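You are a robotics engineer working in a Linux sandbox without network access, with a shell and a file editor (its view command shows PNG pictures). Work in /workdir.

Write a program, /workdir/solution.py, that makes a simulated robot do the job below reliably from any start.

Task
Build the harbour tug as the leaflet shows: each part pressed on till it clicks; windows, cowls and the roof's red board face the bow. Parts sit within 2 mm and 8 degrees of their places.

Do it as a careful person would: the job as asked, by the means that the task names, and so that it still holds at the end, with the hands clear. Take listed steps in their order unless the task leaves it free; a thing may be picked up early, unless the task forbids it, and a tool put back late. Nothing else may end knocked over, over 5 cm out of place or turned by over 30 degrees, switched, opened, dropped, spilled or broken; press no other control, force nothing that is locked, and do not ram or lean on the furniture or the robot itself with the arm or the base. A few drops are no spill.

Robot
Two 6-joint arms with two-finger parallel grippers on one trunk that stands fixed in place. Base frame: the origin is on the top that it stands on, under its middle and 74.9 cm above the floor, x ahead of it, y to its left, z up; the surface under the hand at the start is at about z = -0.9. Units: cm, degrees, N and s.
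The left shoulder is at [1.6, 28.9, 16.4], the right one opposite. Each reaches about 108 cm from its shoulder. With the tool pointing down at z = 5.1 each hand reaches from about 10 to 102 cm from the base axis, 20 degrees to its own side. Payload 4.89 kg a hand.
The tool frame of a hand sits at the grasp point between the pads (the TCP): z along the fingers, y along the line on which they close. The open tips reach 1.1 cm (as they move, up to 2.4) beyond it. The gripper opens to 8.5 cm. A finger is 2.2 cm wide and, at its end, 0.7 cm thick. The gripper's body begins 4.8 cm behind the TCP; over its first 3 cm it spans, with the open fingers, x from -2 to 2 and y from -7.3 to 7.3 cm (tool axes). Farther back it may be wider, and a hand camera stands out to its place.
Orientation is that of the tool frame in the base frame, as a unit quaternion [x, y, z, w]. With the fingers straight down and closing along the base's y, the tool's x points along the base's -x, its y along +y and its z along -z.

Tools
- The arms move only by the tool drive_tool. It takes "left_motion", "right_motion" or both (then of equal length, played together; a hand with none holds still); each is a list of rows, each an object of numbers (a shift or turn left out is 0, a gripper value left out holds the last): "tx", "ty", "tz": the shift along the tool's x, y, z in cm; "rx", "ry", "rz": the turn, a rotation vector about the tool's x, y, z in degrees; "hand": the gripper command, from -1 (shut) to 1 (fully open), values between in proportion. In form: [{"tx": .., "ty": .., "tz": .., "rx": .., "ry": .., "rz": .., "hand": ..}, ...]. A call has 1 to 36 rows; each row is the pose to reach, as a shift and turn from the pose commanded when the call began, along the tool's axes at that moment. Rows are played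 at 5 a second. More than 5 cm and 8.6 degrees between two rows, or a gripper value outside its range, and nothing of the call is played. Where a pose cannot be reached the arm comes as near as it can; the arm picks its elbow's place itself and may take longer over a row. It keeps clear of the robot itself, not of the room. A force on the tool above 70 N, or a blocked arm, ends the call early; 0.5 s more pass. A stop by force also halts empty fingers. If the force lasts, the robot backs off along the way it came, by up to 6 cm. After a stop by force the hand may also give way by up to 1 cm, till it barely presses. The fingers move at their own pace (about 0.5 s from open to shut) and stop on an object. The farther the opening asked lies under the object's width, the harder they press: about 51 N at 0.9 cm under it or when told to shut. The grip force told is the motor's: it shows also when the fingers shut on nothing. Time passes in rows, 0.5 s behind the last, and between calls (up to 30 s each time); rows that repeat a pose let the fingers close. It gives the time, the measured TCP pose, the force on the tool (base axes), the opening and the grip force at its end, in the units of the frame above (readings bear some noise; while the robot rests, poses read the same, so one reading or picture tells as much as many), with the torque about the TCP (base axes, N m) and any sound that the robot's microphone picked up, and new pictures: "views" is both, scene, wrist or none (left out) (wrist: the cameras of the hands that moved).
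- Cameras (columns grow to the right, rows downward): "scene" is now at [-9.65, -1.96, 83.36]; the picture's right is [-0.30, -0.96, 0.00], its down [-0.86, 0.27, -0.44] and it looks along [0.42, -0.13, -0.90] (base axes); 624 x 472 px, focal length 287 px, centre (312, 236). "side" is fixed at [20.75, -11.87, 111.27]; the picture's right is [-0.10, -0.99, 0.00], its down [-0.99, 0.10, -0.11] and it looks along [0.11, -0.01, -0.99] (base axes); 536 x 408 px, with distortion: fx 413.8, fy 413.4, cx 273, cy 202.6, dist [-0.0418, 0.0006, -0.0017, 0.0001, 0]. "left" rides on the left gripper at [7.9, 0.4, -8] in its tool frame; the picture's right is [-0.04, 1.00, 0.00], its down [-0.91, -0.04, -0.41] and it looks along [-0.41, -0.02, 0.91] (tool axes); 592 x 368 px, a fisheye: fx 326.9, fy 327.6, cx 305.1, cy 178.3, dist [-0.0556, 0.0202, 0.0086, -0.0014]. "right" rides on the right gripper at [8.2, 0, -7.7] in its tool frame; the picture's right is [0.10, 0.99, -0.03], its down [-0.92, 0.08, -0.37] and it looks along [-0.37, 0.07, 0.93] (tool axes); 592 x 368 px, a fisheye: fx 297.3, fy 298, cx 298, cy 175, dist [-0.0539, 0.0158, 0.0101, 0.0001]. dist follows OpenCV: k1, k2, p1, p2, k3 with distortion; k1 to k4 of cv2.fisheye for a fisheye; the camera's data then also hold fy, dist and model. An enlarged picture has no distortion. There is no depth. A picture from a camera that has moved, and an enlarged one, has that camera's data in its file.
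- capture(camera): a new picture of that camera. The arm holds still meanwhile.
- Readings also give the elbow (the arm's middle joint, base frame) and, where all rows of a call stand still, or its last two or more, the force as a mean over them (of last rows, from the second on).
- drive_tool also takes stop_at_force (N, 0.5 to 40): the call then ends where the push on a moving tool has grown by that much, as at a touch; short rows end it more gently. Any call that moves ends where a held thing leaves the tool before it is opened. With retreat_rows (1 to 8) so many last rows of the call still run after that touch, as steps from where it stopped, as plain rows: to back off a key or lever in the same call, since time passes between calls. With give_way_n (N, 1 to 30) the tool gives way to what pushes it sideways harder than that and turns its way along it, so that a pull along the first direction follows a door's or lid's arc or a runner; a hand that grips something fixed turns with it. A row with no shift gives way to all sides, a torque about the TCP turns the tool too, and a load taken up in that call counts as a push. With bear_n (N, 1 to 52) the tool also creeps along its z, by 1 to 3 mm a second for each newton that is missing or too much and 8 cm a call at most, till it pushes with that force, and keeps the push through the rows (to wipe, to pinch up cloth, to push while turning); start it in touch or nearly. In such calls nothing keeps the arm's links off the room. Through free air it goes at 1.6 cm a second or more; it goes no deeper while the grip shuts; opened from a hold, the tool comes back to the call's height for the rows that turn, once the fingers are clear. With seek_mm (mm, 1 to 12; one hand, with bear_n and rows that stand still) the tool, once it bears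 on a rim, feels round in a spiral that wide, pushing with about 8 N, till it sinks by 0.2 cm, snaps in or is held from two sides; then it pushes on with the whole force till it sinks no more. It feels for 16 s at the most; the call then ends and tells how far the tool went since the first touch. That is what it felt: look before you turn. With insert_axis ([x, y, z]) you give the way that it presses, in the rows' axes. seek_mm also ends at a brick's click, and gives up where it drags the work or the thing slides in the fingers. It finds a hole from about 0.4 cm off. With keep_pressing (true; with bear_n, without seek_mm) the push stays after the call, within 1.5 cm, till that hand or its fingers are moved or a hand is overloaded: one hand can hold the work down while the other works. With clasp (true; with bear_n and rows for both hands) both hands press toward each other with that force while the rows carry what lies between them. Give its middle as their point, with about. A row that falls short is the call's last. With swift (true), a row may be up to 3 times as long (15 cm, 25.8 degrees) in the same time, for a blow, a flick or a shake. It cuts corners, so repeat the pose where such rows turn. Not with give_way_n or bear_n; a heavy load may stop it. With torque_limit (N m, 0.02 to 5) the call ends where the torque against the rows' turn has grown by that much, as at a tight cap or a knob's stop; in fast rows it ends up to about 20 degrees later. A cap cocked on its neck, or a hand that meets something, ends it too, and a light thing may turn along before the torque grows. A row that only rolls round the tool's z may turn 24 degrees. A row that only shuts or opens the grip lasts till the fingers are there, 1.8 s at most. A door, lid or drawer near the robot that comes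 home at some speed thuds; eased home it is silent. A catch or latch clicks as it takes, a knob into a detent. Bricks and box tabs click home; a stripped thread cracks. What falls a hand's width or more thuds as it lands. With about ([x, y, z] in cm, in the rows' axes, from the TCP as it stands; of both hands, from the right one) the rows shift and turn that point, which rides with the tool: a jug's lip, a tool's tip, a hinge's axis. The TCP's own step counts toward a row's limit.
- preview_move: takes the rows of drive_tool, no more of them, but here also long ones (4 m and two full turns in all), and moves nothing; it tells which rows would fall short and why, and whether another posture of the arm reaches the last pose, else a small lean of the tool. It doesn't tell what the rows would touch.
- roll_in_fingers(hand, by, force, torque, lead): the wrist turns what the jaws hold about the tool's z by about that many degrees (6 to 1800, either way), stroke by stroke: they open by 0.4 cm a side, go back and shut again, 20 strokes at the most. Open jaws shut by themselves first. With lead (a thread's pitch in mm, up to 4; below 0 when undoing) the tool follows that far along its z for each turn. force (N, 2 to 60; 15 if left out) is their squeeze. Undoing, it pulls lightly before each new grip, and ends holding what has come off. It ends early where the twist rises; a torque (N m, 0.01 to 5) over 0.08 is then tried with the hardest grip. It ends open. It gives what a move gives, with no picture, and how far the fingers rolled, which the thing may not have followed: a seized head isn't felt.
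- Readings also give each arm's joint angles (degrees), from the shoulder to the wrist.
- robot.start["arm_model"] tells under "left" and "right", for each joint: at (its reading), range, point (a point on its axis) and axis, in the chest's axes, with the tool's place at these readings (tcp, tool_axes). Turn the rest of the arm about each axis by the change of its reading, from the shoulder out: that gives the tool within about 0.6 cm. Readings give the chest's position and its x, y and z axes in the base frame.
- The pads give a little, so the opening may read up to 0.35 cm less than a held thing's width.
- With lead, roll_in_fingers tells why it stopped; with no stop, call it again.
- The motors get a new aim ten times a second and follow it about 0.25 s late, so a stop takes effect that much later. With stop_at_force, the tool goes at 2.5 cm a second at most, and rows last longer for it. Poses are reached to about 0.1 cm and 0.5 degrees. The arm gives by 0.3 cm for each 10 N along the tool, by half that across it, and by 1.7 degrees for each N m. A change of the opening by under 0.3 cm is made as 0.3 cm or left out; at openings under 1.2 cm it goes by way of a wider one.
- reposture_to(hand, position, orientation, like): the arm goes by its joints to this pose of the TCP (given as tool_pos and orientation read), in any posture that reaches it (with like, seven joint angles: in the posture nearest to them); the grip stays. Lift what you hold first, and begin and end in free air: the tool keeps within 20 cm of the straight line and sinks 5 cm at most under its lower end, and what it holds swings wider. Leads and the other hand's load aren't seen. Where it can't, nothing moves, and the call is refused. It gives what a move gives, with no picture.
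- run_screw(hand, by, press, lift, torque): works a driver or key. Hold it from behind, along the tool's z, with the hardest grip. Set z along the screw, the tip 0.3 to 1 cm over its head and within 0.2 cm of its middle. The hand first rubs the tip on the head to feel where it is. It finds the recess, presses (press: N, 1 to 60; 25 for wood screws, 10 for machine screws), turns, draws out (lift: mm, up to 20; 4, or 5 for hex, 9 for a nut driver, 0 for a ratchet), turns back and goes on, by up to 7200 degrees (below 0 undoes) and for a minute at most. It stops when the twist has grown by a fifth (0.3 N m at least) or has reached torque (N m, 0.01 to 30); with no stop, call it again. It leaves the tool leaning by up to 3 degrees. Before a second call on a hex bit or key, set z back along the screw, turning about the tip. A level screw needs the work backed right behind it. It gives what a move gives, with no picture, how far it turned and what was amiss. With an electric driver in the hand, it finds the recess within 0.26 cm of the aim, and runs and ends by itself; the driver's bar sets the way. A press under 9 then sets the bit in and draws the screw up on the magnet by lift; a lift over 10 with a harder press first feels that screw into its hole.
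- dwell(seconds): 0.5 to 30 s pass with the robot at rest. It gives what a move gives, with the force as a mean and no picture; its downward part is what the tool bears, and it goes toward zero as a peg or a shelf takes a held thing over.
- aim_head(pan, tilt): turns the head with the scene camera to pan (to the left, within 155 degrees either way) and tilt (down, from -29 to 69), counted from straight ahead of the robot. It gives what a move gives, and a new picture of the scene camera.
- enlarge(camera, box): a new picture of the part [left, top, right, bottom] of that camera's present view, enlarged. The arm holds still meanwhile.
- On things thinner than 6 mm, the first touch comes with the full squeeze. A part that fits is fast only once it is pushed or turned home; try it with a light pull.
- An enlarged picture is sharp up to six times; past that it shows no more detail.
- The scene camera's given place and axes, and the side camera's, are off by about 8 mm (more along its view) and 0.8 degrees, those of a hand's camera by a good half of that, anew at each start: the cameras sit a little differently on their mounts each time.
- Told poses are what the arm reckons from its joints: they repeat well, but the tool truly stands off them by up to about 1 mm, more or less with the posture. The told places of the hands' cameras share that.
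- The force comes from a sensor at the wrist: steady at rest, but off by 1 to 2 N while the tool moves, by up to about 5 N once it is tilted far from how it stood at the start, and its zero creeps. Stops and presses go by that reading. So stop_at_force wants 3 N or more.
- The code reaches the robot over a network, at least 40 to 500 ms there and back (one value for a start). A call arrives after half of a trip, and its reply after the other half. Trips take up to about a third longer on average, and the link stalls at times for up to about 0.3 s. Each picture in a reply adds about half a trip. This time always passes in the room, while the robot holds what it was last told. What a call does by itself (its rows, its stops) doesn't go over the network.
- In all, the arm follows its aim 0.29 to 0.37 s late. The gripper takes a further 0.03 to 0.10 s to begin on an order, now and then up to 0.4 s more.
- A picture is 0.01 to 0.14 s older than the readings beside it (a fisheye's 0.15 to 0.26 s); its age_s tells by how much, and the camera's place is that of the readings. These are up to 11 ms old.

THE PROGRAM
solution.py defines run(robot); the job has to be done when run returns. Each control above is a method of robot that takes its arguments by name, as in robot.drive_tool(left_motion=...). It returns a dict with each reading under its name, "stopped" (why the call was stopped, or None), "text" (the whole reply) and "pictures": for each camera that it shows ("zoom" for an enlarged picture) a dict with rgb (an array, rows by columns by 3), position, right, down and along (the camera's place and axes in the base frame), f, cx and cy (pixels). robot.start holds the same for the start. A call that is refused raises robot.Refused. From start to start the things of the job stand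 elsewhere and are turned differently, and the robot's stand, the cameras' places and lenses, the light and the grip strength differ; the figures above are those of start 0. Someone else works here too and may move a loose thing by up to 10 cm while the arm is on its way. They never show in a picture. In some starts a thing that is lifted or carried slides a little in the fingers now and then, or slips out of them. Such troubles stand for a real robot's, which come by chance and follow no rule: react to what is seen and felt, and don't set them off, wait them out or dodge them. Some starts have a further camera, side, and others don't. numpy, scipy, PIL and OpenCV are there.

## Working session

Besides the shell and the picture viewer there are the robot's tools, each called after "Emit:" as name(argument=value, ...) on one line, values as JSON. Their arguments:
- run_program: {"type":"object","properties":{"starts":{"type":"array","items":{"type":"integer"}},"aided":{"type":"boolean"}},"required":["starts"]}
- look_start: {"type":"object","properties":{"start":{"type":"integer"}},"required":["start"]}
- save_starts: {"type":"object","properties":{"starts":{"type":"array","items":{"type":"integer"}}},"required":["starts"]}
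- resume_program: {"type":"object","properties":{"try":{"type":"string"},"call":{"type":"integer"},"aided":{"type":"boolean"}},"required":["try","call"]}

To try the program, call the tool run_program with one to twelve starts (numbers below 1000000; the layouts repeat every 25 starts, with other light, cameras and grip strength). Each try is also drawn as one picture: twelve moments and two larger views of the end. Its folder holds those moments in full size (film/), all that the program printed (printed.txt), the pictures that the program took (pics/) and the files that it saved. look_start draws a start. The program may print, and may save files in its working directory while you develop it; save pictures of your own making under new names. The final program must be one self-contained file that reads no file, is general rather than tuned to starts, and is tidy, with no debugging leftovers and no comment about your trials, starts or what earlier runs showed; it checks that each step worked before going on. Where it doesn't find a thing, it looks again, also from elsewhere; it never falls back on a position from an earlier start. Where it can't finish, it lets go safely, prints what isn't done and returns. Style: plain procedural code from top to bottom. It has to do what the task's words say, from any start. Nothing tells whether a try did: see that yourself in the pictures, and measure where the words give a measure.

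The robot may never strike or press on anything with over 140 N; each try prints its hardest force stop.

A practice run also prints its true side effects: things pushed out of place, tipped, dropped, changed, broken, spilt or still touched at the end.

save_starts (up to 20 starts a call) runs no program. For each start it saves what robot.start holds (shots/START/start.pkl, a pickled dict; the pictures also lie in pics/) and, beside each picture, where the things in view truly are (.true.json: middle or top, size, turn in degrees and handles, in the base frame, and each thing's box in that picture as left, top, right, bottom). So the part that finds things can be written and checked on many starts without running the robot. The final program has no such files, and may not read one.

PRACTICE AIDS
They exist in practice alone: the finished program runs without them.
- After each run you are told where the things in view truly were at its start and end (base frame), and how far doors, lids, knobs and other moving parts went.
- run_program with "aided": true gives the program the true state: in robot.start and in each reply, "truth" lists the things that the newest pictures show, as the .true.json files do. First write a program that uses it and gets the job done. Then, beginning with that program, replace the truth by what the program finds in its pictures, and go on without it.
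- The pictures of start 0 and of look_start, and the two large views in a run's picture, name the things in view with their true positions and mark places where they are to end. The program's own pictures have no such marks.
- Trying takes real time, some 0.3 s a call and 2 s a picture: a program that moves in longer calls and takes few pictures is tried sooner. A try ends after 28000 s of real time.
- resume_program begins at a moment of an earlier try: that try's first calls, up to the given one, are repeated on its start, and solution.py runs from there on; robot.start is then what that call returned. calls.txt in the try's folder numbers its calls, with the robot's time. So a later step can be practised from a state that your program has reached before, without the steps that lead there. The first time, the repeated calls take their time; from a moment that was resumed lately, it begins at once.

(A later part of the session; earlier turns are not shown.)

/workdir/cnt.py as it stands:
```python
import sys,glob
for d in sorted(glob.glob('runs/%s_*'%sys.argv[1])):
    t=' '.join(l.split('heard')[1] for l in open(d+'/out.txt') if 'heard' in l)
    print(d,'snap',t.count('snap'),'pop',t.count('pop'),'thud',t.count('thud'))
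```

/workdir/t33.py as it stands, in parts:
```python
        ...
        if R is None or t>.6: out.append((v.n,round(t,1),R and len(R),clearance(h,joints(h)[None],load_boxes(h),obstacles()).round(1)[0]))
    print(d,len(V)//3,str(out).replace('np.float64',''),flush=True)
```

Emit:
run_program(starts=[145,148,156,157,159,160,161,162,163,164,165,166])

```text
start 145: the program ran to its end; ended at 1779 s after 850 calls; force stops 0; side effects: none; picture: runs/041_start145/film.png
truly, at the start (base frame, cm): deckhouse middle [43.4, 5.7, 2.2], turned -87.0 degrees; towing winch middle [44.0, 19.0, 2.1], turned -36.0 degrees; engine hatch middle [44.6, -5.4, 1.5], turned 90.0 degrees; lifeboat middle [53.0, 33.5, 0.8], turned -61.0 degrees; anchor windlass middle [18.3, -19.3, 0.6], turned 173.0 degrees; wheelhouse middle [41.0, -26.9, 2.2], turned -101.0 degrees; wheelhouse roof middle [20.3, -43.3, 0.5], turned -17.0 degrees; signal mast middle [25.8, 45.6, 1.1], turned -56.0 degrees; roof beacon middle [18.7, -4.0, 0.4], turned -171.0 degrees; smokestack middle [42.7, 28.9, 2.1], turned 152.0 degrees; smokestack crown middle [45.4, 55.6, 0.4], turned 55.0 degrees; bollard middle [46.3, 39.0, 1.3], turned -157.0 degrees; bollard middle [33.1, 53.6, 0.4], turned -61.0 degrees; bollard middle [37.8, -33.1, 1.3], turned 144.0 degrees; life raft middle [20.9, 32.2, 1.3], turned -48.0 degrees; life raft middle [32.6, -23.8, 1.3], turned 114.0 degrees
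truly, at the end (base frame, cm): deckhouse middle [29.2, 5.1, 6.2], turned -88.0 degrees; towing winch middle [29.0, 14.8, 6.1], turned -88.0 degrees; engine hatch middle [28.8, 19.0, 5.5], turned -88.0 degrees; lifeboat middle [28.8, 19.0, 6.9], turned -88.0 degrees; anchor windlass middle [29.6, -4.7, 5.8], turned 92.0 degrees; wheelhouse middle [29.4, 0.8, 8.8], turned -88.0 degrees; wheelhouse roof middle [29.4, 0.8, 10.7], turned -88.0 degrees; signal mast middle [29.3, 2.2, 14.8], turned -88.0 degrees; roof beacon middle [29.4, -0.7, 12.0], turned -47.0 degrees; smokestack middle [29.2, 6.2, 9.4], turned -102.0 degrees; smokestack crown middle [29.2, 6.2, 11.6], turned 79.0 degrees; bollard middle [30.5, 22.8, 5.7], turned 164.0 degrees; bollard middle [26.9, 22.7, 5.7], turned -170.0 degrees; bollard middle [29.7, -8.1, 5.7], turned -1.0 degrees; life raft middle [33.4, 9.4, 5.7], turned 92.0 degrees; life raft middle [24.9, 9.2, 5.7], turned -88.0 degrees
Trying again: the green light is no longer where it was.
The tug is built.

start 148: the program ran to its end; ended at 1623 s after 740 calls; force stops 0; side effects: none; picture: runs/041_start148/film.png
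truly, at the start (base frame, cm): deckhouse middle [44.8, 3.8, 1.7], turned 88.0 degrees; towing winch middle [35.7, 46.5, 1.6], turned -8.0 degrees; engine hatch middle [44.3, -10.7, 1.0], turned -35.0 degrees; lifeboat middle [40.8, 29.4, 1.2], turned -70.0 degrees; anchor windlass middle [25.8, -38.3, 0.1], turned -127.0 degrees; wheelhouse middle [24.9, -27.1, 1.7], turned -148.0 degrees; wheelhouse roof middle [35.9, -27.1, 0.9], turned 5.0 degrees; signal mast middle [39.6, 37.3, 0.5], turned 79.0 degrees; roof beacon middle [41.2, -20.7, 0.7], turned -153.0 degrees; smokestack middle [45.5, 37.3, 1.5], turned -96.0 degrees; smokestack crown middle [22.9, 45.9, 0.4], turned 17.0 degrees; bollard middle [53.6, 49.3, -0.1], turned -118.0 degrees; bollard middle [48.3, 19.6, 0.8], turned -102.0 degrees; bollard middle [30.0, -39.5, -0.1], turned 170.0 degrees; life raft middle [43.7, 17.6, 0.8], turned -19.0 degrees; life raft middle [38.6, -41.8, -0.1], turned -169.0 degrees
truly, at the end (base frame, cm): deckhouse middle [28.6, 3.8, 5.9], turned -95.0 degrees; towing winch middle [29.5, 14.0, 5.8], turned 85.0 degrees; engine hatch middle [29.9, 18.4, 5.2], turned 85.0 degrees; lifeboat middle [29.9, 18.4, 6.7], turned -95.0 degrees; anchor windlass middle [27.7, -6.4, 5.5], turned 85.0 degrees; wheelhouse middle [28.2, -0.7, 8.7], turned -95.0 degrees; wheelhouse roof middle [28.2, -0.7, 10.6], turned -95.0 degrees; signal mast middle [28.3, 0.8, 15.0], turned -95.0 degrees; roof beacon middle [28.0, -2.2, 12.0], turned -9.0 degrees; smokestack middle [28.7, 5.0, 9.3], turned 48.0 degrees; smokestack crown middle [28.7, 5.0, 11.6], turned 9.0 degrees; bollard middle [28.4, 22.5, 5.4], turned 173.0 degrees; bollard middle [32.1, 22.2, 5.4], turned -42.0 degrees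; bollard middle [27.3, -10.0, 5.4], turned -23.0 degrees; life raft middle [33.4, 7.9, 5.4], turned 85.0 degrees; life raft middle [24.6, 8.7, 5.4], turned -95.0 degrees
The tug is built.

start 156: the program ran to its end; ended at 1558 s after 754 calls; force stops 0; side effects: none; picture: runs/041_start156/film.png
truly, at the start (base frame, cm): deckhouse middle [42.7, -1.5, 1.7], turned 80.0 degrees; towing winch middle [39.9, 30.9, 1.6], turned -17.0 degrees; engine hatch middle [43.7, -15.5, 1.0], turned 66.0 degrees; lifeboat middle [60.7, 30.6, 0.3], turned 110.0 degrees; anchor windlass middle [20.4, -31.4, 0.6], turned -178.0 degrees; wheelhouse middle [26.5, -41.2, 1.7], turned 54.0 degrees; wheelhouse roof middle [41.8, -48.6, 0.6], turned 26.0 degrees; signal mast middle [31.6, 19.9, 0.6], turned -28.0 degrees; roof beacon middle [19.0, -37.4, -0.1], turned 139.0 degrees; smokestack middle [37.5, 43.1, 0.7], turned -53.0 degrees; smokestack crown middle [22.8, 20.9, 0.7], turned 13.0 degrees; bollard middle [43.9, 16.5, 0.8], turned 42.0 degrees; bollard middle [36.9, -28.2, 0.8], turned -163.0 degrees; bollard middle [39.7, -30.3, 0.8], turned 11.0 degrees; life raft middle [28.3, 35.1, 0.8], turned -138.0 degrees; life raft middle [25.3, -50.7, -0.1], turned 98.0 degrees
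truly, at the end (base frame, cm): deckhouse middle [29.5, -5.7, 5.7], turned -89.0 degrees; towing winch middle [29.3, 4.0, 5.5], turned -89.0 degrees; engine hatch middle [29.2, 8.2, 5.0], turned 91.0 degrees; lifeboat middle [29.2, 8.2, 6.4], turned 91.0 degrees; anchor windlass middle [29.7, -15.4, 5.2], turned -89.0 degrees; wheelhouse middle [29.6, -10.0, 8.3], turned -89.0 degrees; wheelhouse roof middle [29.6, -10.0, 10.1], turned -89.0 degrees; signal mast middle [29.6, -8.6, 14.3], turned 92.0 degrees; roof beacon middle [29.6, -11.4, 11.4], turned -116.0 degrees; smokestack middle [29.5, -4.5, 8.9], turned -88.0 degrees; smokestack crown middle [29.5, -4.5, 11.1], turned -102.0 degrees; bollard middle [30.9, 12.0, 5.1], turned -73.0 degrees; bollard middle [27.4, 11.9, 5.1], turned 137.0 degrees; bollard middle [29.8, -18.8, 5.1], turned 2.0 degrees; life raft middle [33.6, -1.4, 5.2], turned 91.0 degrees; life raft middle [25.2, -1.5, 5.2], turned -89.0 degrees
The tug is built.

start 157: the program ran to its end; ended at 1702 s after 776 calls; force stops 0; side effects: none; picture: runs/041_start157/film.png
truly, at the start (base frame, cm): deckhouse middle [42.3, -9.8, 2.1], turned 85.0 degrees; towing winch middle [36.5, 17.2, 2.0], turned -22.0 degrees; engine hatch middle [42.7, -24.5, 1.4], turned 128.0 degrees; lifeboat middle [49.2, 15.7, 1.2], turned 136.0 degrees; anchor windlass middle [29.6, -37.3, 1.4], turned 115.0 degrees; wheelhouse middle [53.8, -43.4, 1.2], turned 93.0 degrees; wheelhouse roof middle [21.1, -43.7, 1.3], turned 10.0 degrees; signal mast middle [17.2, 34.1, 0.1], turned -3.0 degrees; roof beacon middle [46.4, -34.2, 1.2], turned -178.0 degrees; smokestack middle [14.8, 31.7, 1.0], turned -57.0 degrees; smokestack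 crown middle [34.0, 31.2, 0.8], turned -35.0 degrees; bollard middle [21.8, 28.5, 1.2], turned -26.0 degrees; bollard middle [42.8, 28.4, 1.2], turned -46.0 degrees; bollard middle [22.3, -56.1, 0.3], turned 39.0 degrees; life raft middle [50.4, 23.1, 0.3], turned -52.0 degrees; life raft middle [44.6, -40.9, 1.2], turned -82.0 degrees
truly, at the end (base frame, cm): deckhouse middle [28.9, -13.5, 6.1], turned -89.0 degrees; towing winch middle [28.8, -3.9, 5.9], turned -89.0 degrees; engine hatch middle [28.7, 0.3, 5.4], turned -89.0 degrees; lifeboat middle [28.7, 0.3, 6.8], turned -89.0 degrees; anchor windlass middle [29.1, -23.3, 5.6], turned 91.0 degrees; wheelhouse middle [29.0, -17.9, 8.7], turned -89.0 degrees; wheelhouse roof middle [29.0, -17.9, 10.5], turned -89.0 degrees; signal mast middle [29.0, -16.4, 14.6], turned 91.0 degrees; roof beacon middle [29.0, -19.3, 11.8], turned -44.0 degrees; smokestack middle [28.9, -12.4, 9.2], turned 108.0 degrees; smokestack crown middle [28.9, -12.4, 11.5], turned -38.0 degrees; bollard middle [30.4, 4.1, 5.5], turned 167.0 degrees; bollard middle [29.2, -26.7, 5.5], turned 2.0 degrees; bollard middle [26.9, 4.0, 5.5], turned 124.0 degrees; life raft middle [24.7, -9.4, 5.6], turned -89.0 degrees; life raft middle [33.1, -9.3, 5.6], turned 91.0 degrees
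Trying again: the hatch is no longer where it was.
The tug is built.

start 159: the program ran to its end; ended at 1900 s after 751 calls; force stops 0; side effects: none; picture: runs/041_start159/film.png
truly, at the start (base frame, cm): deckhouse middle [42.4, -12.5, 1.8], turned 79.0 degrees; towing winch middle [41.7, 4.2, 1.7], turned 81.0 degrees; engine hatch middle [43.4, -25.7, 1.1], turned 164.0 degrees; lifeboat middle [35.7, 27.1, 1.3], turned -93.0 degrees; anchor windlass middle [36.2, -40.2, 1.1], turned -40.0 degrees; wheelhouse middle [47.2, -58.5, 1.5], turned -20.0 degrees; wheelhouse roof middle [50.5, -41.0, 0.6], turned -20.0 degrees; signal mast middle [50.5, 27.5, -0.2], turned 103.0 degrees; roof beacon middle [16.8, -16.5, 0.0], turned 128.0 degrees; smokestack middle [42.2, 0.1, 1.6], turned 45.0 degrees; smokestack crown middle [5.2, 24.6, -0.1], turned 45.0 degrees; bollard middle [20.5, 30.6, 0.0], turned 98.0 degrees; bollard middle [50.4, 18.8, 0.0], turned 31.0 degrees; bollard middle [22.0, -59.4, 0.0], turned 52.0 degrees; life raft middle [26.7, 25.2, 0.9], turned -140.0 degrees; life raft middle [20.7, -41.3, 0.9], turned 115.0 degrees
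truly, at the end (base frame, cm): deckhouse middle [27.6, -16.0, 6.0], turned -90.0 degrees; towing winch middle [27.6, -5.8, 5.9], turned -90.0 degrees; engine hatch middle [27.6, -1.4, 5.3], turned 89.0 degrees; lifeboat middle [27.6, -1.4, 6.8], turned -91.0 degrees; anchor windlass middle [27.5, -26.3, 5.6], turned 90.0 degrees; wheelhouse middle [27.5, -20.6, 8.8], turned -90.0 degrees; wheelhouse roof middle [27.5, -20.6, 10.7], turned -90.0 degrees; signal mast middle [27.5, -19.1, 15.1], turned 89.0 degrees; roof beacon middle [27.5, -22.1, 12.1], turned -50.0 degrees; smokestack middle [27.6, -14.9, 9.4], turned -170.0 degrees; smokestack crown middle [27.6, -14.9, 11.7], turned 55.0 degrees; bollard middle [25.8, 2.6, 5.5], turned 175.0 degrees; bollard middle [29.5, 2.6, 5.5], turned -50.0 degrees; bollard middle [27.5, -29.9, 5.5], turned 149.0 degrees; life raft middle [23.1, -11.6, 5.5], turned -90.0 degrees; life raft middle [32.0, -11.6, 5.5], turned 90.0 degrees
The tug is built.

start 160: the program ran to its end; ended at 1908 s after 874 calls; force stops 0; side effects: none; picture: runs/041_start160/film.png
truly, at the start (base frame, cm): deckhouse middle [45.6, 4.0, 2.1], turned 75.0 degrees; towing winch middle [36.4, 29.6, 2.0], turned 145.0 degrees; engine hatch middle [44.9, -8.4, 1.4], turned 117.0 degrees; lifeboat middle [47.6, 16.3, 1.6], turned 109.0 degrees; anchor windlass middle [49.5, -28.6, 0.5], turned 59.0 degrees; wheelhouse middle [38.4, -48.2, 1.3], turned 9.0 degrees; wheelhouse roof middle [20.3, -35.9, 1.2], turned -165.0 degrees; signal mast middle [37.4, 44.7, 0.8], turned 84.0 degrees; roof beacon middle [32.3, -40.0, 0.3], turned -153.0 degrees; smokestack middle [49.0, 50.4, 1.1], turned -17.0 degrees; smokestack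 crown middle [57.4, 27.2, 0.2], turned 87.0 degrees; bollard middle [49.4, 46.0, 0.3], turned 72.0 degrees; bollard middle [43.5, 26.0, 1.2], turned 164.0 degrees; bollard middle [40.3, -24.8, 1.2], turned -146.0 degrees; life raft middle [20.0, 8.3, 0.3], turned -93.0 degrees; life raft middle [28.3, -27.9, 1.2], turned -33.0 degrees
truly, at the end (base frame, cm): deckhouse middle [30.7, 2.6, 6.2], turned -97.0 degrees; towing winch middle [31.8, 12.7, 6.1], turned 83.0 degrees; engine hatch middle [32.4, 17.1, 5.5], turned 84.0 degrees; lifeboat middle [32.4, 17.1, 7.0], turned -97.0 degrees; anchor windlass middle [29.5, -7.5, 5.8], turned 84.0 degrees; wheelhouse middle [30.1, -1.8, 9.0], turned -96.0 degrees; wheelhouse roof middle [30.1, -1.8, 10.9], turned -97.0 degrees; signal mast middle [30.3, -0.4, 15.3], turned 83.0 degrees; roof beacon middle [30.0, -3.3, 12.3], turned -148.0 degrees; smokestack middle [30.8, 3.8, 9.6], turned -87.0 degrees; smokestack crown middle [30.8, 3.8, 11.9], turned -82.0 degrees; bollard middle [34.7, 20.8, 5.7], turned 167.0 degrees; bollard middle [29.0, -11.0, 5.7], turned 144.0 degrees; bollard middle [31.0, 21.2, 5.7], turned 169.0 degrees; life raft middle [35.6, 6.5, 5.7], turned 83.0 degrees; life raft middle [26.8, 7.6, 5.7], turned -97.0 degrees
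Trying again: the bollard slipped out of the fingers.
Trying again: the cowl does not sit well between the fingers.
Trying again: the cowl does not sit well between the fingers.
Trying again: the cowl slipped out of the fingers.
The tug is built.

start 161: the program ran to its end; ended at 1875 s after 751 calls; force stops 0; side effects: none; picture: runs/041_start161/film.png
truly, at the start (base frame, cm): deckhouse middle [44.3, 6.4, 1.6], turned 95.0 degrees; towing winch middle [47.8, 45.9, 1.4], turned -114.0 degrees; engine hatch middle [41.3, -6.5, 0.9], turned 9.0 degrees; lifeboat middle [31.9, 32.7, 1.1], turned 153.0 degrees; anchor windlass middle [18.4, -35.8, 0.0], turned 50.0 degrees; wheelhouse middle [44.6, -24.9, 1.6], turned 112.0 degrees; wheelhouse roof middle [34.4, -40.1, -0.1], turned 24.0 degrees; signal mast middle [31.4, 54.5, -0.4], turned 146.0 degrees; roof beacon middle [51.3, -29.8, -0.2], turned -48.0 degrees; smokestack middle [43.8, 35.0, 1.4], turned 132.0 degrees; smokestack crown middle [43.5, 28.5, 0.6], turned -96.0 degrees; bollard middle [20.3, 53.1, -0.2], turned -41.0 degrees; bollard middle [26.5, 54.1, -0.2], turned 122.0 degrees; bollard middle [43.8, -18.3, 0.7], turned -104.0 degrees; life raft middle [42.3, 53.3, -0.2], turned 54.0 degrees; life raft middle [51.9, -18.0, -0.2], turned 140.0 degrees
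truly, at the end (base frame, cm): deckhouse middle [28.6, 6.0, 5.6], turned -90.0 degrees; towing winch middle [28.5, 15.7, 5.4], turned -90.0 degrees; engine hatch middle [28.5, 20.0, 4.8], turned -90.0 degrees; lifeboat middle [28.5, 20.0, 6.3], turned 90.0 degrees; anchor windlass middle [28.6, -3.9, 5.1], turned -90.0 degrees; wheelhouse middle [28.6, 1.6, 8.2], turned -90.0 degrees; wheelhouse roof middle [28.6, 1.6, 10.1], turned -90.0 degrees; signal mast middle [28.6, 3.1, 14.2], turned 90.0 degrees; roof beacon middle [28.6, 0.2, 11.4], turned 97.0 degrees; smokestack middle [28.5, 7.1, 8.8], turned -96.0 degrees; smokestack crown middle [28.5, 7.1, 11.0], turned -38.0 degrees; bollard middle [26.7, 23.7, 5.0], turned 137.0 degrees; bollard middle [30.3, 23.8, 5.0], turned 169.0 degrees; bollard middle [28.6, -7.3, 5.0], turned -11.0 degrees; life raft middle [24.3, 10.2, 5.1], turned -90.0 degrees; life raft middle [32.8, 10.3, 5.1], turned 90.0 degrees
Trying again: the green light is no longer where it was.
The tug is built.

start 162: the program ran to its end; ended at 1546 s after 725 calls; force stops 0; side effects: none; picture: runs/041_start162/film.png
truly, at the start (base frame, cm): deckhouse middle [42.7, 1.0, 1.8], turned -79.0 degrees; towing winch middle [48.4, 30.7, 1.6], turned 95.0 degrees; engine hatch middle [41.6, -15.0, 1.0], turned -58.0 degrees; lifeboat middle [28.4, 23.9, 1.2], turned 39.0 degrees; anchor windlass middle [17.2, -21.0, 0.2], turned -13.0 degrees; wheelhouse middle [23.7, -36.2, 1.8], turned -82.0 degrees; wheelhouse roof middle [23.0, -42.7, 0.9], turned -11.0 degrees; signal mast middle [25.6, 48.2, -0.3], turned 86.0 degrees; roof beacon middle [48.5, -25.5, 0.8], turned 100.0 degrees; smokestack middle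 [17.1, 33.7, 0.7], turned 133.0 degrees; smokestack crown middle [47.7, 46.9, -0.1], turned -12.0 degrees; bollard middle [28.4, 34.2, 0.8], turned -40.0 degrees; bollard middle [31.3, 30.0, 0.8], turned 9.0 degrees; bollard middle [42.6, -40.8, 0.8], turned -95.0 degrees; life raft middle [44.4, 23.6, 0.8], turned 53.0 degrees; life raft middle [32.7, -37.0, 0.8], turned 149.0 degrees
truly, at the end (base frame, cm): deckhouse middle [29.2, -2.0, 5.8], turned -90.0 degrees; towing winch middle [29.1, 8.0, 5.7], turned -90.0 degrees; engine hatch middle [29.1, 12.3, 5.1], turned -90.0 degrees; lifeboat middle [29.1, 12.3, 6.6], turned -90.0 degrees; anchor windlass middle [29.2, -12.1, 5.4], turned 90.0 degrees; wheelhouse middle [29.2, -6.4, 8.5], turned -90.0 degrees; wheelhouse roof middle [29.2, -6.4, 10.4], turned -90.0 degrees; signal mast middle [29.2, -5.0, 14.7], turned 90.0 degrees; roof beacon middle [29.2, -7.9, 11.8], turned -20.0 degrees; smokestack middle [29.1, -0.8, 9.1], turned 26.0 degrees; smokestack crown middle [29.1, -0.8, 11.4], turned 174.0 degrees; bollard middle [30.9, 16.2, 5.3], turned 159.0 degrees; bollard middle [29.2, -15.5, 5.3], turned -94.0 degrees; bollard middle [27.2, 16.2, 5.3], turned 175.0 degrees; life raft middle [33.5, 2.4, 5.3], turned 90.0 degrees; life raft middle [24.8, 2.3, 5.3], turned -89.0 degrees
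The tug is built.

start 163: the program ran to its end; ended at 1782 s after 812 calls; force stops 0; side effects: none; picture: runs/041_start163/film.png
truly, at the start (base frame, cm): deckhouse middle [44.7, -8.4, 2.2], turned 91.0 degrees; towing winch middle [41.9, 20.2, 2.1], turned 169.0 degrees; engine hatch middle [38.0, -20.2, 1.5], turned -12.0 degrees; lifeboat middle [25.3, 18.7, 1.7], turned -172.0 degrees; anchor windlass middle [15.9, -31.8, 0.9], turned 174.0 degrees; wheelhouse middle [43.3, -44.7, 2.2], turned -145.0 degrees; wheelhouse roof middle [35.6, -43.3, 1.4], turned 160.0 degrees; signal mast middle [27.0, 41.7, 0.2], turned 161.0 degrees; roof beacon middle [24.3, -42.7, 1.3], turned -47.0 degrees; smokestack middle [55.6, 17.9, 1.2], turned -35.0 degrees; smokestack crown middle [32.1, 31.6, 1.2], turned 33.0 degrees; bollard middle [24.7, -32.9, 1.3], turned 75.0 degrees; bollard middle [23.7, 25.2, 1.3], turned 15.0 degrees; bollard middle [15.0, -23.1, 0.4], turned 118.0 degrees; life raft middle [48.1, 10.0, 1.3], turned 124.0 degrees; life raft middle [39.2, -26.2, 1.3], turned 144.0 degrees
truly, at the end (base frame, cm): deckhouse middle [28.4, -8.2, 6.2], turned -96.0 degrees; towing winch middle [29.4, 1.5, 6.1], turned 84.0 degrees; engine hatch middle [29.9, 5.8, 5.5], turned 84.0 degrees; lifeboat middle [29.9, 5.8, 7.0], turned 84.0 degrees; anchor windlass middle [27.4, -18.1, 5.8], turned 84.0 degrees; wheelhouse middle [28.0, -12.6, 8.9], turned -96.0 degrees; wheelhouse roof middle [28.0, -12.6, 10.8], turned -96.0 degrees; signal mast middle [28.1, -11.2, 15.0], turned -96.0 degrees; roof beacon middle [27.8, -14.0, 12.1], turned -32.0 degrees; smokestack middle [28.5, -7.1, 9.5], turned -102.0 degrees; smokestack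 crown middle [28.5, -7.1, 11.7], turned 57.0 degrees; bollard middle [27.0, -21.5, 5.7], turned -5.0 degrees; bollard middle [32.1, 9.4, 5.7], turned 175.0 degrees; bollard middle [28.5, 9.8, 5.7], turned 176.0 degrees; life raft middle [24.6, -3.5, 5.7], turned -96.0 degrees; life raft middle [33.1, -4.4, 5.7], turned 84.0 degrees
Trying again: the smokestack is no longer where it was.
The tug is built.

start 164: the program ran to its end; ended at 2230 s after 825 calls; force stops 0; side effects: none; picture: runs/041_start164/film.png
truly, at the start (base frame, cm): deckhouse middle [46.6, 1.5, 1.9], turned 102.0 degrees; towing winch middle [47.8, -10.8, 1.7], turned -30.0 degrees; engine hatch middle [35.3, 37.6, 1.2], turned -102.0 degrees; lifeboat middle [30.0, 47.4, 1.1], turned 179.0 degrees; anchor windlass middle [43.0, -24.5, 1.1], turned 151.0 degrees; wheelhouse middle [50.6, -36.0, 1.9], turned -148.0 degrees; wheelhouse roof middle [23.9, -24.0, 0.8], turned 31.0 degrees; signal mast middle [49.4, 37.7, 0.4], turned -25.0 degrees; roof beacon middle [42.9, -43.6, 0.0], turned 116.0 degrees; smokestack middle [44.0, 43.1, 1.7], turned 166.0 degrees; smokestack crown middle [17.7, 50.0, 0.0], turned -96.0 degrees; bollard middle [18.4, 33.9, 0.1], turned -174.0 degrees; bollard middle [47.7, 26.7, 0.9], turned -29.0 degrees; bollard middle [41.1, -30.6, 0.9], turned 29.0 degrees; life raft middle [23.2, 35.3, 1.0], turned -98.0 degrees; life raft middle [47.5, -28.1, 1.0], turned 160.0 degrees
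truly, at the end (base frame, cm): deckhouse middle [31.7, 0.8, 6.0], turned -84.0 degrees; towing winch middle [30.7, 10.8, 5.8], turned -84.0 degrees; engine hatch middle [30.2, 15.1, 5.2], turned 96.0 degrees; lifeboat middle [30.2, 15.1, 6.7], turned 96.0 degrees; anchor windlass middle [32.7, -9.3, 5.5], turned -84.0 degrees; wheelhouse middle [50.6, -36.0, 1.9], turned -148.0 degrees; wheelhouse roof middle [23.9, -24.0, 0.8], turned 30.0 degrees; signal mast middle [49.5, 37.8, 0.4], turned -26.0 degrees; roof beacon middle [42.9, -43.6, 0.0], turned 116.0 degrees; smokestack middle [44.1, 43.2, 1.7], turned 166.0 degrees; smokestack crown middle [17.7, 50.0, 0.0], turned -96.0 degrees; bollard middle [33.0, -12.8, 5.4], turned -26.0 degrees; bollard middle [31.7, 19.2, 5.4], turned 161.0 degrees; bollard middle [28.0, 18.8, 5.4], turned -170.0 degrees; life raft middle [35.6, 5.6, 5.5], turned 96.0 degrees; life raft middle [26.9, 4.7, 5.5], turned -84.0 degrees
Trying again: the fingers did not close on the bollard.
Trying again: the fingers did not close on the cowl.
Trying again: the fingers did not close on the cowl.
Trying again: the fingers did not close on the cowl.
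Trying again: the fingers did not close on the cowl.
Trying again: the fingers did not close on the cowl.
Trying again: the fingers did not close on the cowl.
Trying again: the fingers did not close on the cowl.
Trying again: the fingers did not close on the cowl.
Trying again: the fingers did not close on the cowl.
Trying again: the fingers did not close on the cowl.
Trying again: the fingers did not close on the cowl.
Trying again: the fingers did not close on the cowl.
Trying again: there is no way to grasp the cowl.
Trying again: the fingers did not close on the cowl.
Trying again: the fingers did not close on the cowl.
Trying again: the fingers did not close on the cowl.
Trying again: the fingers did not close on the cowl.
Trying again: the fingers did not close on the cowl.
Trying again: the fingers did not close on the cowl.
Trying again: the fingers did not close on the cowl.
Trying again: there is no way to grasp the cowl.
Trying again: the fingers did not close on the cowl.
Trying again: the fingers did not close on the cowl.
Trying again: the fingers did not close on the cowl.
Not finished: the cowl could not be fitted. Not fitted: cowl, cowl, red light, green light, wheelhouse, smokestack, roof, crown, mast, beacon.

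start 165: the program ran to its end; ended at 1714 s after 800 calls; force stops 0; side effects: none; picture: runs/041_start165/film.png
truly, at the start (base frame, cm): deckhouse middle [41.8, -2.3, 1.7], turned -82.0 degrees; towing winch middle [43.5, 14.4, 1.5], turned 147.0 degrees; engine hatch middle [42.5, -16.9, 0.9], turned 69.0 degrees; lifeboat middle [43.9, 22.3, 1.1], turned -135.0 degrees; anchor windlass middle [33.6, -28.0, 0.9], turned 117.0 degrees; wheelhouse middle [46.4, -28.1, 1.7], turned -4.0 degrees; wheelhouse roof middle [26.2, -30.5, 0.8], turned -133.0 degrees; signal mast middle [37.2, 39.1, 0.3], turned 40.0 degrees; roof beacon middle [41.9, -32.3, 0.7], turned 175.0 degrees; smokestack middle [52.9, 34.8, 0.6], turned -144.0 degrees; smokestack crown middle [46.4, 36.4, 0.4], turned -83.0 degrees; bollard middle [39.3, 16.5, 0.7], turned -93.0 degrees; bollard middle [46.8, 42.0, -0.1], turned -67.0 degrees; bollard middle [41.7, -21.1, 0.7], turned -130.0 degrees; life raft middle [19.2, 40.4, -0.1], turned -164.0 degrees; life raft middle [15.5, -24.9, -0.1], turned -70.0 degrees
truly, at the end (base frame, cm): deckhouse middle [27.6, -4.9, 5.9], turned -87.0 degrees; towing winch middle [27.2, 5.3, 5.7], turned -88.0 degrees; engine hatch middle [27.0, 9.7, 5.1], turned -87.0 degrees; lifeboat middle [27.0, 9.7, 6.6], turned -88.0 degrees; anchor windlass middle [28.1, -15.2, 5.4], turned 92.0 degrees; wheelhouse middle [27.8, -9.5, 8.6], turned -88.0 degrees; wheelhouse roof middle [27.8, -9.5, 10.6], turned -88.0 degrees; signal mast middle [27.8, -8.0, 15.0], turned 93.0 degrees; roof beacon middle [27.9, -10.9, 12.0], turned -54.0 degrees; smokestack middle [27.6, -3.7, 9.2], turned 141.0 degrees; smokestack crown middle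 [27.6, -3.7, 11.6], turned -170.0 degrees; bollard middle [28.7, 13.8, 5.3], turned -55.0 degrees; bollard middle [28.2, -18.8, 5.3], turned -6.0 degrees; bollard middle [24.9, 13.6, 5.3], turned -173.0 degrees; life raft middle [23.0, -0.6, 5.3], turned -87.0 degrees; life raft middle [31.9, -0.2, 5.3], turned -87.0 degrees
Trying again: the bollard is no longer where it was.
The tug is built.

start 166: the program ran to its end; ended at 1686 s after 852 calls; force stops 0; side effects: none; picture: runs/041_start166/film.png
truly, at the start (base frame, cm): deckhouse middle [45.6, -2.7, 1.9], turned -74.0 degrees; towing winch middle [49.8, 22.5, 1.8], turned 65.0 degrees; engine hatch middle [48.8, -14.7, 1.2], turned 163.0 degrees; lifeboat middle [30.8, 22.7, 1.4], turned -47.0 degrees; anchor windlass middle [39.9, -47.5, 0.3], turned -169.0 degrees; wheelhouse middle [29.6, -42.5, 1.9], turned -150.0 degrees; wheelhouse roof middle [47.6, -48.1, 0.3], turned -178.0 degrees; signal mast middle [35.6, 32.9, 0.8], turned 68.0 degrees; roof beacon middle [20.1, -31.1, 0.2], turned 166.0 degrees; smokestack middle [45.4, 29.8, 1.7], turned -114.0 degrees; smokestack crown middle [48.4, 33.5, 0.9], turned -63.0 degrees; bollard middle [42.5, -24.0, 1.0], turned -136.0 degrees; bollard middle [22.1, 42.5, 0.2], turned 32.0 degrees; bollard middle [28.1, -34.3, 1.0], turned 155.0 degrees; life raft middle [31.7, 36.8, 1.0], turned 88.0 degrees; life raft middle [48.9, -22.3, 1.0], turned -58.0 degrees
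truly, at the end (base frame, cm): deckhouse middle [31.9, -4.8, 5.8], turned -86.0 degrees; towing winch middle [31.3, 4.8, 5.7], turned -86.0 degrees; engine hatch middle [31.1, 9.0, 5.1], turned -86.0 degrees; lifeboat middle [31.1, 9.0, 6.5], turned 94.0 degrees; anchor windlass middle [32.5, -14.5, 5.4], turned -86.0 degrees; wheelhouse middle [32.2, -9.1, 8.4], turned -86.0 degrees; wheelhouse roof middle [32.2, -9.1, 10.3], turned -86.0 degrees; signal mast middle [32.1, -7.7, 14.4], turned -86.0 degrees; roof beacon middle [32.3, -10.5, 11.6], turned -63.0 degrees; smokestack middle [31.8, -3.7, 9.0], turned -92.0 degrees; smokestack crown middle [31.8, -3.7, 11.2], turned -140.0 degrees; bollard middle [29.1, 12.6, 5.3], turned 148.0 degrees; bollard middle [32.6, 12.8, 5.3], turned 163.0 degrees; bollard middle [32.7, -17.9, 5.3], turned -3.0 degrees; life raft middle [27.5, -0.9, 5.3], turned -86.0 degrees; life raft middle [35.8, -0.4, 5.3], turned 94.0 degrees
Trying again: the roof slipped out of the fingers.
The tug is built.
```

```bash
cd /workdir && export OMP_NUM_THREADS=1; python cnt.py 041; sed -n '/SEAT 10/,$p' runs/041_start164/out.txt | grep "INSPECT\|PLAN [a-z]* cowl\|take_hold<pick_up<[a-z]* [lr]\|approach<take\|fit take" | sed 's/np.float64//; s/array//; s/take_hold<pick_up//' | cut -c1-170 | head -64
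```

```text
runs/041_start145 snap 20 pop 0 thud 0
runs/041_start148 snap 20 pop 0 thud 0
runs/041_start156 snap 22 pop 2 thud 0
runs/041_start157 snap 20 pop 0 thud 0
runs/041_start159 snap 20 pop 0 thud 0
runs/041_start160 snap 20 pop 0 thud 0
runs/041_start161 snap 20 pop 0 thud 0
runs/041_start162 snap 21 pop 1 thud 0
runs/041_start163 snap 20 pop 0 thud 0
runs/041_start164 snap 10 pop 0 thud 0
runs/041_start165 snap 20 pop 0 thud 0
runs/041_start166 snap 22 pop 2 thud 0
INSPECT cowl [19.08 16.48 -0.17] -> [('cowl', ([19.14, 16.48,  0.1 ]), (0.71), 0.83)]
PLAN detour cowl [19.14 16.48  0.1 ] up [0.04 1.   0.08] l 3/3 c4.6 play 1.2 slant 0.0 w 1.23 from [19.31 16.39  2.8 ] to [14.27 11.24  3.93]
photo 131 <relay left [19.14 16.48  0.1 ] [23.58 10.26 16.76] [ 32. -23. 151. 130.  87. 152.] cpu 176
   fit take_hold part sup 0.68 d [ 0.05 -0.1   0.02] r [-0.2 -0.3  0.3]
 #538 1228.7 approach< l 17 [19.39, 16.29, 2.85] F [-0.9, -0.2, 0.2] w 2.45
 #539 1230.1 <relay l 2 [19.38, 16.22, 3.05] F [-2.1, 0.1, 6.2] w 0.0
INSPECT cowl [19.17 16.36  0.12] -> [('cowl', ([19.38, 16.61, -0.03]), (0.83), 0.63)]
PLAN detour cowl [19.38 16.61 -0.03] up [0.05 1.   0.02] l 8/16 c4.4 play 1.8 slant 0.0 w 1.23 from [19.17 15.38  2.67] to [25.76 30.89  4.48]
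photo 134 <relay left [19.38 16.61 -0.03] [17.86 22.23 16.91] [ 44. -15. 147. 131.  98. -44.] cpu 189
   fit take_hold part sup 0.74 d [ 0.01 -0.    0.04] r [ 0.1 -0.4  0.5]
 #551 1264.9 approach< l 17 [19.18, 15.33, 2.72] F [-0.4, -0.2, 0.6] w 3.05
 #552 1266.6 <relay l 2 [19.23, 15.26, 2.97] F [-1.3, 0.2, 8.6] w 0.0
INSPECT cowl [19.47 16.6   0.01] -> [('cowl', ([20.3 , 16.82,  0.06]), (0.75), 0.76)]
PLAN detour cowl [20.3  16.82  0.06] up [0.05 1.   0.04] l 8/6 c5.2 play 1.8 slant 0.0 w 1.23 from [19.23 15.19  2.59] to [14.36 12.74  3.93]
photo 137 <relay left [20.3  16.82  0.06] [20.83 22.76 16.29] [ 40. -20. 152. 140.  94. -73.] cpu 209
   fit take_hold part sup 0.80 d [0.01 0.04 0.03] r [-0.4  0.1  0.1]
 #562 1305.5 approach< l 17 [19.24, 15.22, 2.58] F [0.0, 0.2, 0.0] w 3.0
 #563 1307.0 <relay l 2 [19.27, 15.16, 3.01] F [-3.6, -0.3, 14.0] w 0.0
INSPECT cowl [20.43 16.81  0.11] -> [('cowl', ([20.26, 17.05,  0.07]), (0.73), 0.78)]
PLAN detour cowl [20.26 17.05  0.07] up [0.   1.   0.06] l 2/11v c4.8 play 1.8 slant 0.0 w 1.23 from [19.33 15.08  2.99] to [17.21 10.95  3.53]
photo 140 <relay left [20.26 17.05  0.07] [16.35  8.19 16.85] [ 36. -20. 149. 131.  88. 101.] cpu 228
   fit take_hold part sup 0.72 d [-0.   -0.02 -0.01] r [-0.4 -0.  -0.2]
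 #576 1351.5 approach< l 17 [19.31, 15.06, 3.04] F [-0.4, -0.4, 0.1] w 3.0
 #577 1353.2 <relay l 2 [19.31, 15.06, 3.07] F [-0.2, -0.8, 1.2] w 0.0
INSPECT cowl [20.26 17.02  0.05] -> [('cowl', ([20.31, 17.06,  0.06]), (0.76), 0.72)]
PLAN detour cowl [20.31 17.06  0.06] up [-0.02  1.    0.07] l 17/18v c6.3 play 1.8 slant 0.0 w 1.23 from [18.9  14.74  2.48] to [11.51 11.23  3.35]
photo 143 <relay left [20.31 17.06  0.06] [14.34  6.17 14.03] [ 53. -12. 149. 140. 107. 123.] cpu 244
   fit take_hold part sup 0.75 d [ 0.02  0.   -0.03] r [-0.4  0.1 -0.4]
 #587 1387.4 approach< l 17 [18.86, 14.75, 2.45] F [1.0, 0.3, 0.9] w 3.05
 #588 1389.0 <relay l 2 [18.88, 14.68, 2.66] F [-0.7, 0.9, 7.1] w 0.0
INSPECT cowl [20.39 17.04  0.06] -> [('cowl', ([20.39, 17.35,  0.04]), (0.74), 0.71)]
PLAN detour cowl [20.39 17.35  0.04] up [-0.02  1.    0.07] l 16/18v c9.3 play 1.8 slant 0.0 w 1.23 from [19.19 15.15  2.69] to [11.68 11.03  3.58]
photo 146 <relay left [20.39 17.35  0.04] [15.48  6.33 14.38] [ 51. -13. 148. 138. 106. 126.] cpu 259
   fit take_hold part sup 0.74 d [ 0.02  0.05 -0.02] r [-0.4  0.1 -0.2]
 #598 1423.4 approach< l 17 [19.21, 15.15, 2.67] F [0.9, 0.3, 0.7] w 3.0
 #599 1425.0 <relay l 2 [19.2, 15.1, 2.78] F [0.3, -0.3, 4.0] w 0.0
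INSPECT cowl [20.48 17.37  0.03] -> [('cowl', ([20.4 , 17.52,  0.06]), (0.75), 0.71)]
PLAN detour cowl [20.4  17.52  0.06] up [-0.02  1.    0.07] l 22/26 c6.8 play 1.8 slant 0.0 w 1.23 from [19.23 15.19  2.59] to [17.3  11.32  3.43]
photo 149 <relay left [20.4  17.52  0.06] [18.03 20.16 17.95] [ 55.  -8. 144. 132. 112. -47.] cpu 276
   fit take_hold part sup 0.73 d [0.02 0.05 0.01] r [-0.3  0.5 -0. ]
 #610 1466.2 approach< l 17 [19.22, 15.2, 2.65] F [0.4, 0.6, 1.8] w 2.95
 #611 1467.7 <relay l 2 [19.24, 15.17, 2.75] F [0.3, -0.7, 6.3] w 0.0
INSPECT cowl [20.44 17.57  0.08] -> [('cowl', ([20.38, 17.76,  0.03]), (0.72), 0.75)]
PLAN detour cowl [20.38 17.76  0.03] up [0.   1.   0.06] l 11/10 c8.7 play 1.8 slant 0.8 w 1.23 from [19.25 15.53  2.77] to [11.66 10.94  3.61]
photo 152 <relay left [20.38 17.76  0.03] [19.15 23.09 13.16] [ 44. -11. 155. 152.  98. -62.] cpu 296
   fit take_hold part sup 0.76 d [0.04 0.03 0.04] r [-0.4  0.   0. ]
 #623 1506.1 approach< l 9 [19.28, 15.59, 2.8] F [0.3, 1.0, 0.1] w 3.05
 #624 1507.6 <relay l 2 [19.3, 15.58, 2.93] F [0.3, 0.9, 3.7] w 0.0
INSPECT cowl [20.46 17.79  0.09] -> [('cowl', ([20.4 , 17.75,  0.1 ]), (0.69), 0.74)]
PLAN detour cowl [20.4  17.75  0.1 ] up [0.   1.   0.06] l 15/18 c11.6 play 1.8 slant 0.0 w 1.23 from [19.27 15.34  2.66] to [17.36 11.39  3.43]
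photo 155 <relay left [20.4  17.75  0.1 ] [18.72 21.61 17.35] [ 50. -13. 148. 137. 105. -54.] cpu 317
   fit take_hold part sup 0.76 d [0.01 0.04 0.01] r [-0.2 -0.1  0.1]
 #635 1547.8 approach< l 17 [19.34, 15.36, 2.68] F [0.7, 0.3, 1.1] w 3.0
 #636 1549.5 <relay l 2 [19.32, 15.37, 2.8] F [0.4, 0.4, 4.4] w 0.0
INSPECT cowl [20.47 17.75  0.1 ] -> [('cowl', ([20.42, 17.9 ,  0.06]), (0.72), 0.77)]
PLAN detour cowl [20.42 17.9   0.06] up [0.01 1.   0.06] l 10/11 c12.8 play 1.8 slant 0.0 w 1.23 from [19.37 15.64  2.8 ] to [11.65 10.85  3.61]
photo 158 <relay left [20.42 17.9   0.06] [19.2  23.34 16.59] [ 43. -19. 152. 140.  98. -61.] cpu 339
   fit take_hold part sup 0.80 d [-0.    0.07  0.03] r [-0.3 -0.3  0.1]
 #646 1590.0 approach< l 17 [19.36, 15.68, 2.84] F [0.7, 0.4, 0.5] w 3.05
 #647 1591.5 <relay l 2 [19.39, 15.66, 2.94] F [0.5, 0.3, 3.6] w 0.0
INSPECT cowl [20.48 17.97  0.11] -> [('cowl', ([20.41, 17.95,  0.06]), (0.7), 0.73)]
PLAN detour cowl [20.41 17.95  0.06] up [0.02 1.   0.06] l 41/48 c36.3 play 1.8 slant 0.0 w 1.23 from [19.34 15.51  2.92] to [16.17 23.44  3.69]
photo 161 <relay left [20.41 17.95  0.06] [17.19 16.11 19.16] [ 62.   5. 132. 108. 122. -30.] cpu 361
   fit take_hold part sup 0.80 d [0.03 0.04 0.01] r [-0.4 -0.2 -0.1]
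```

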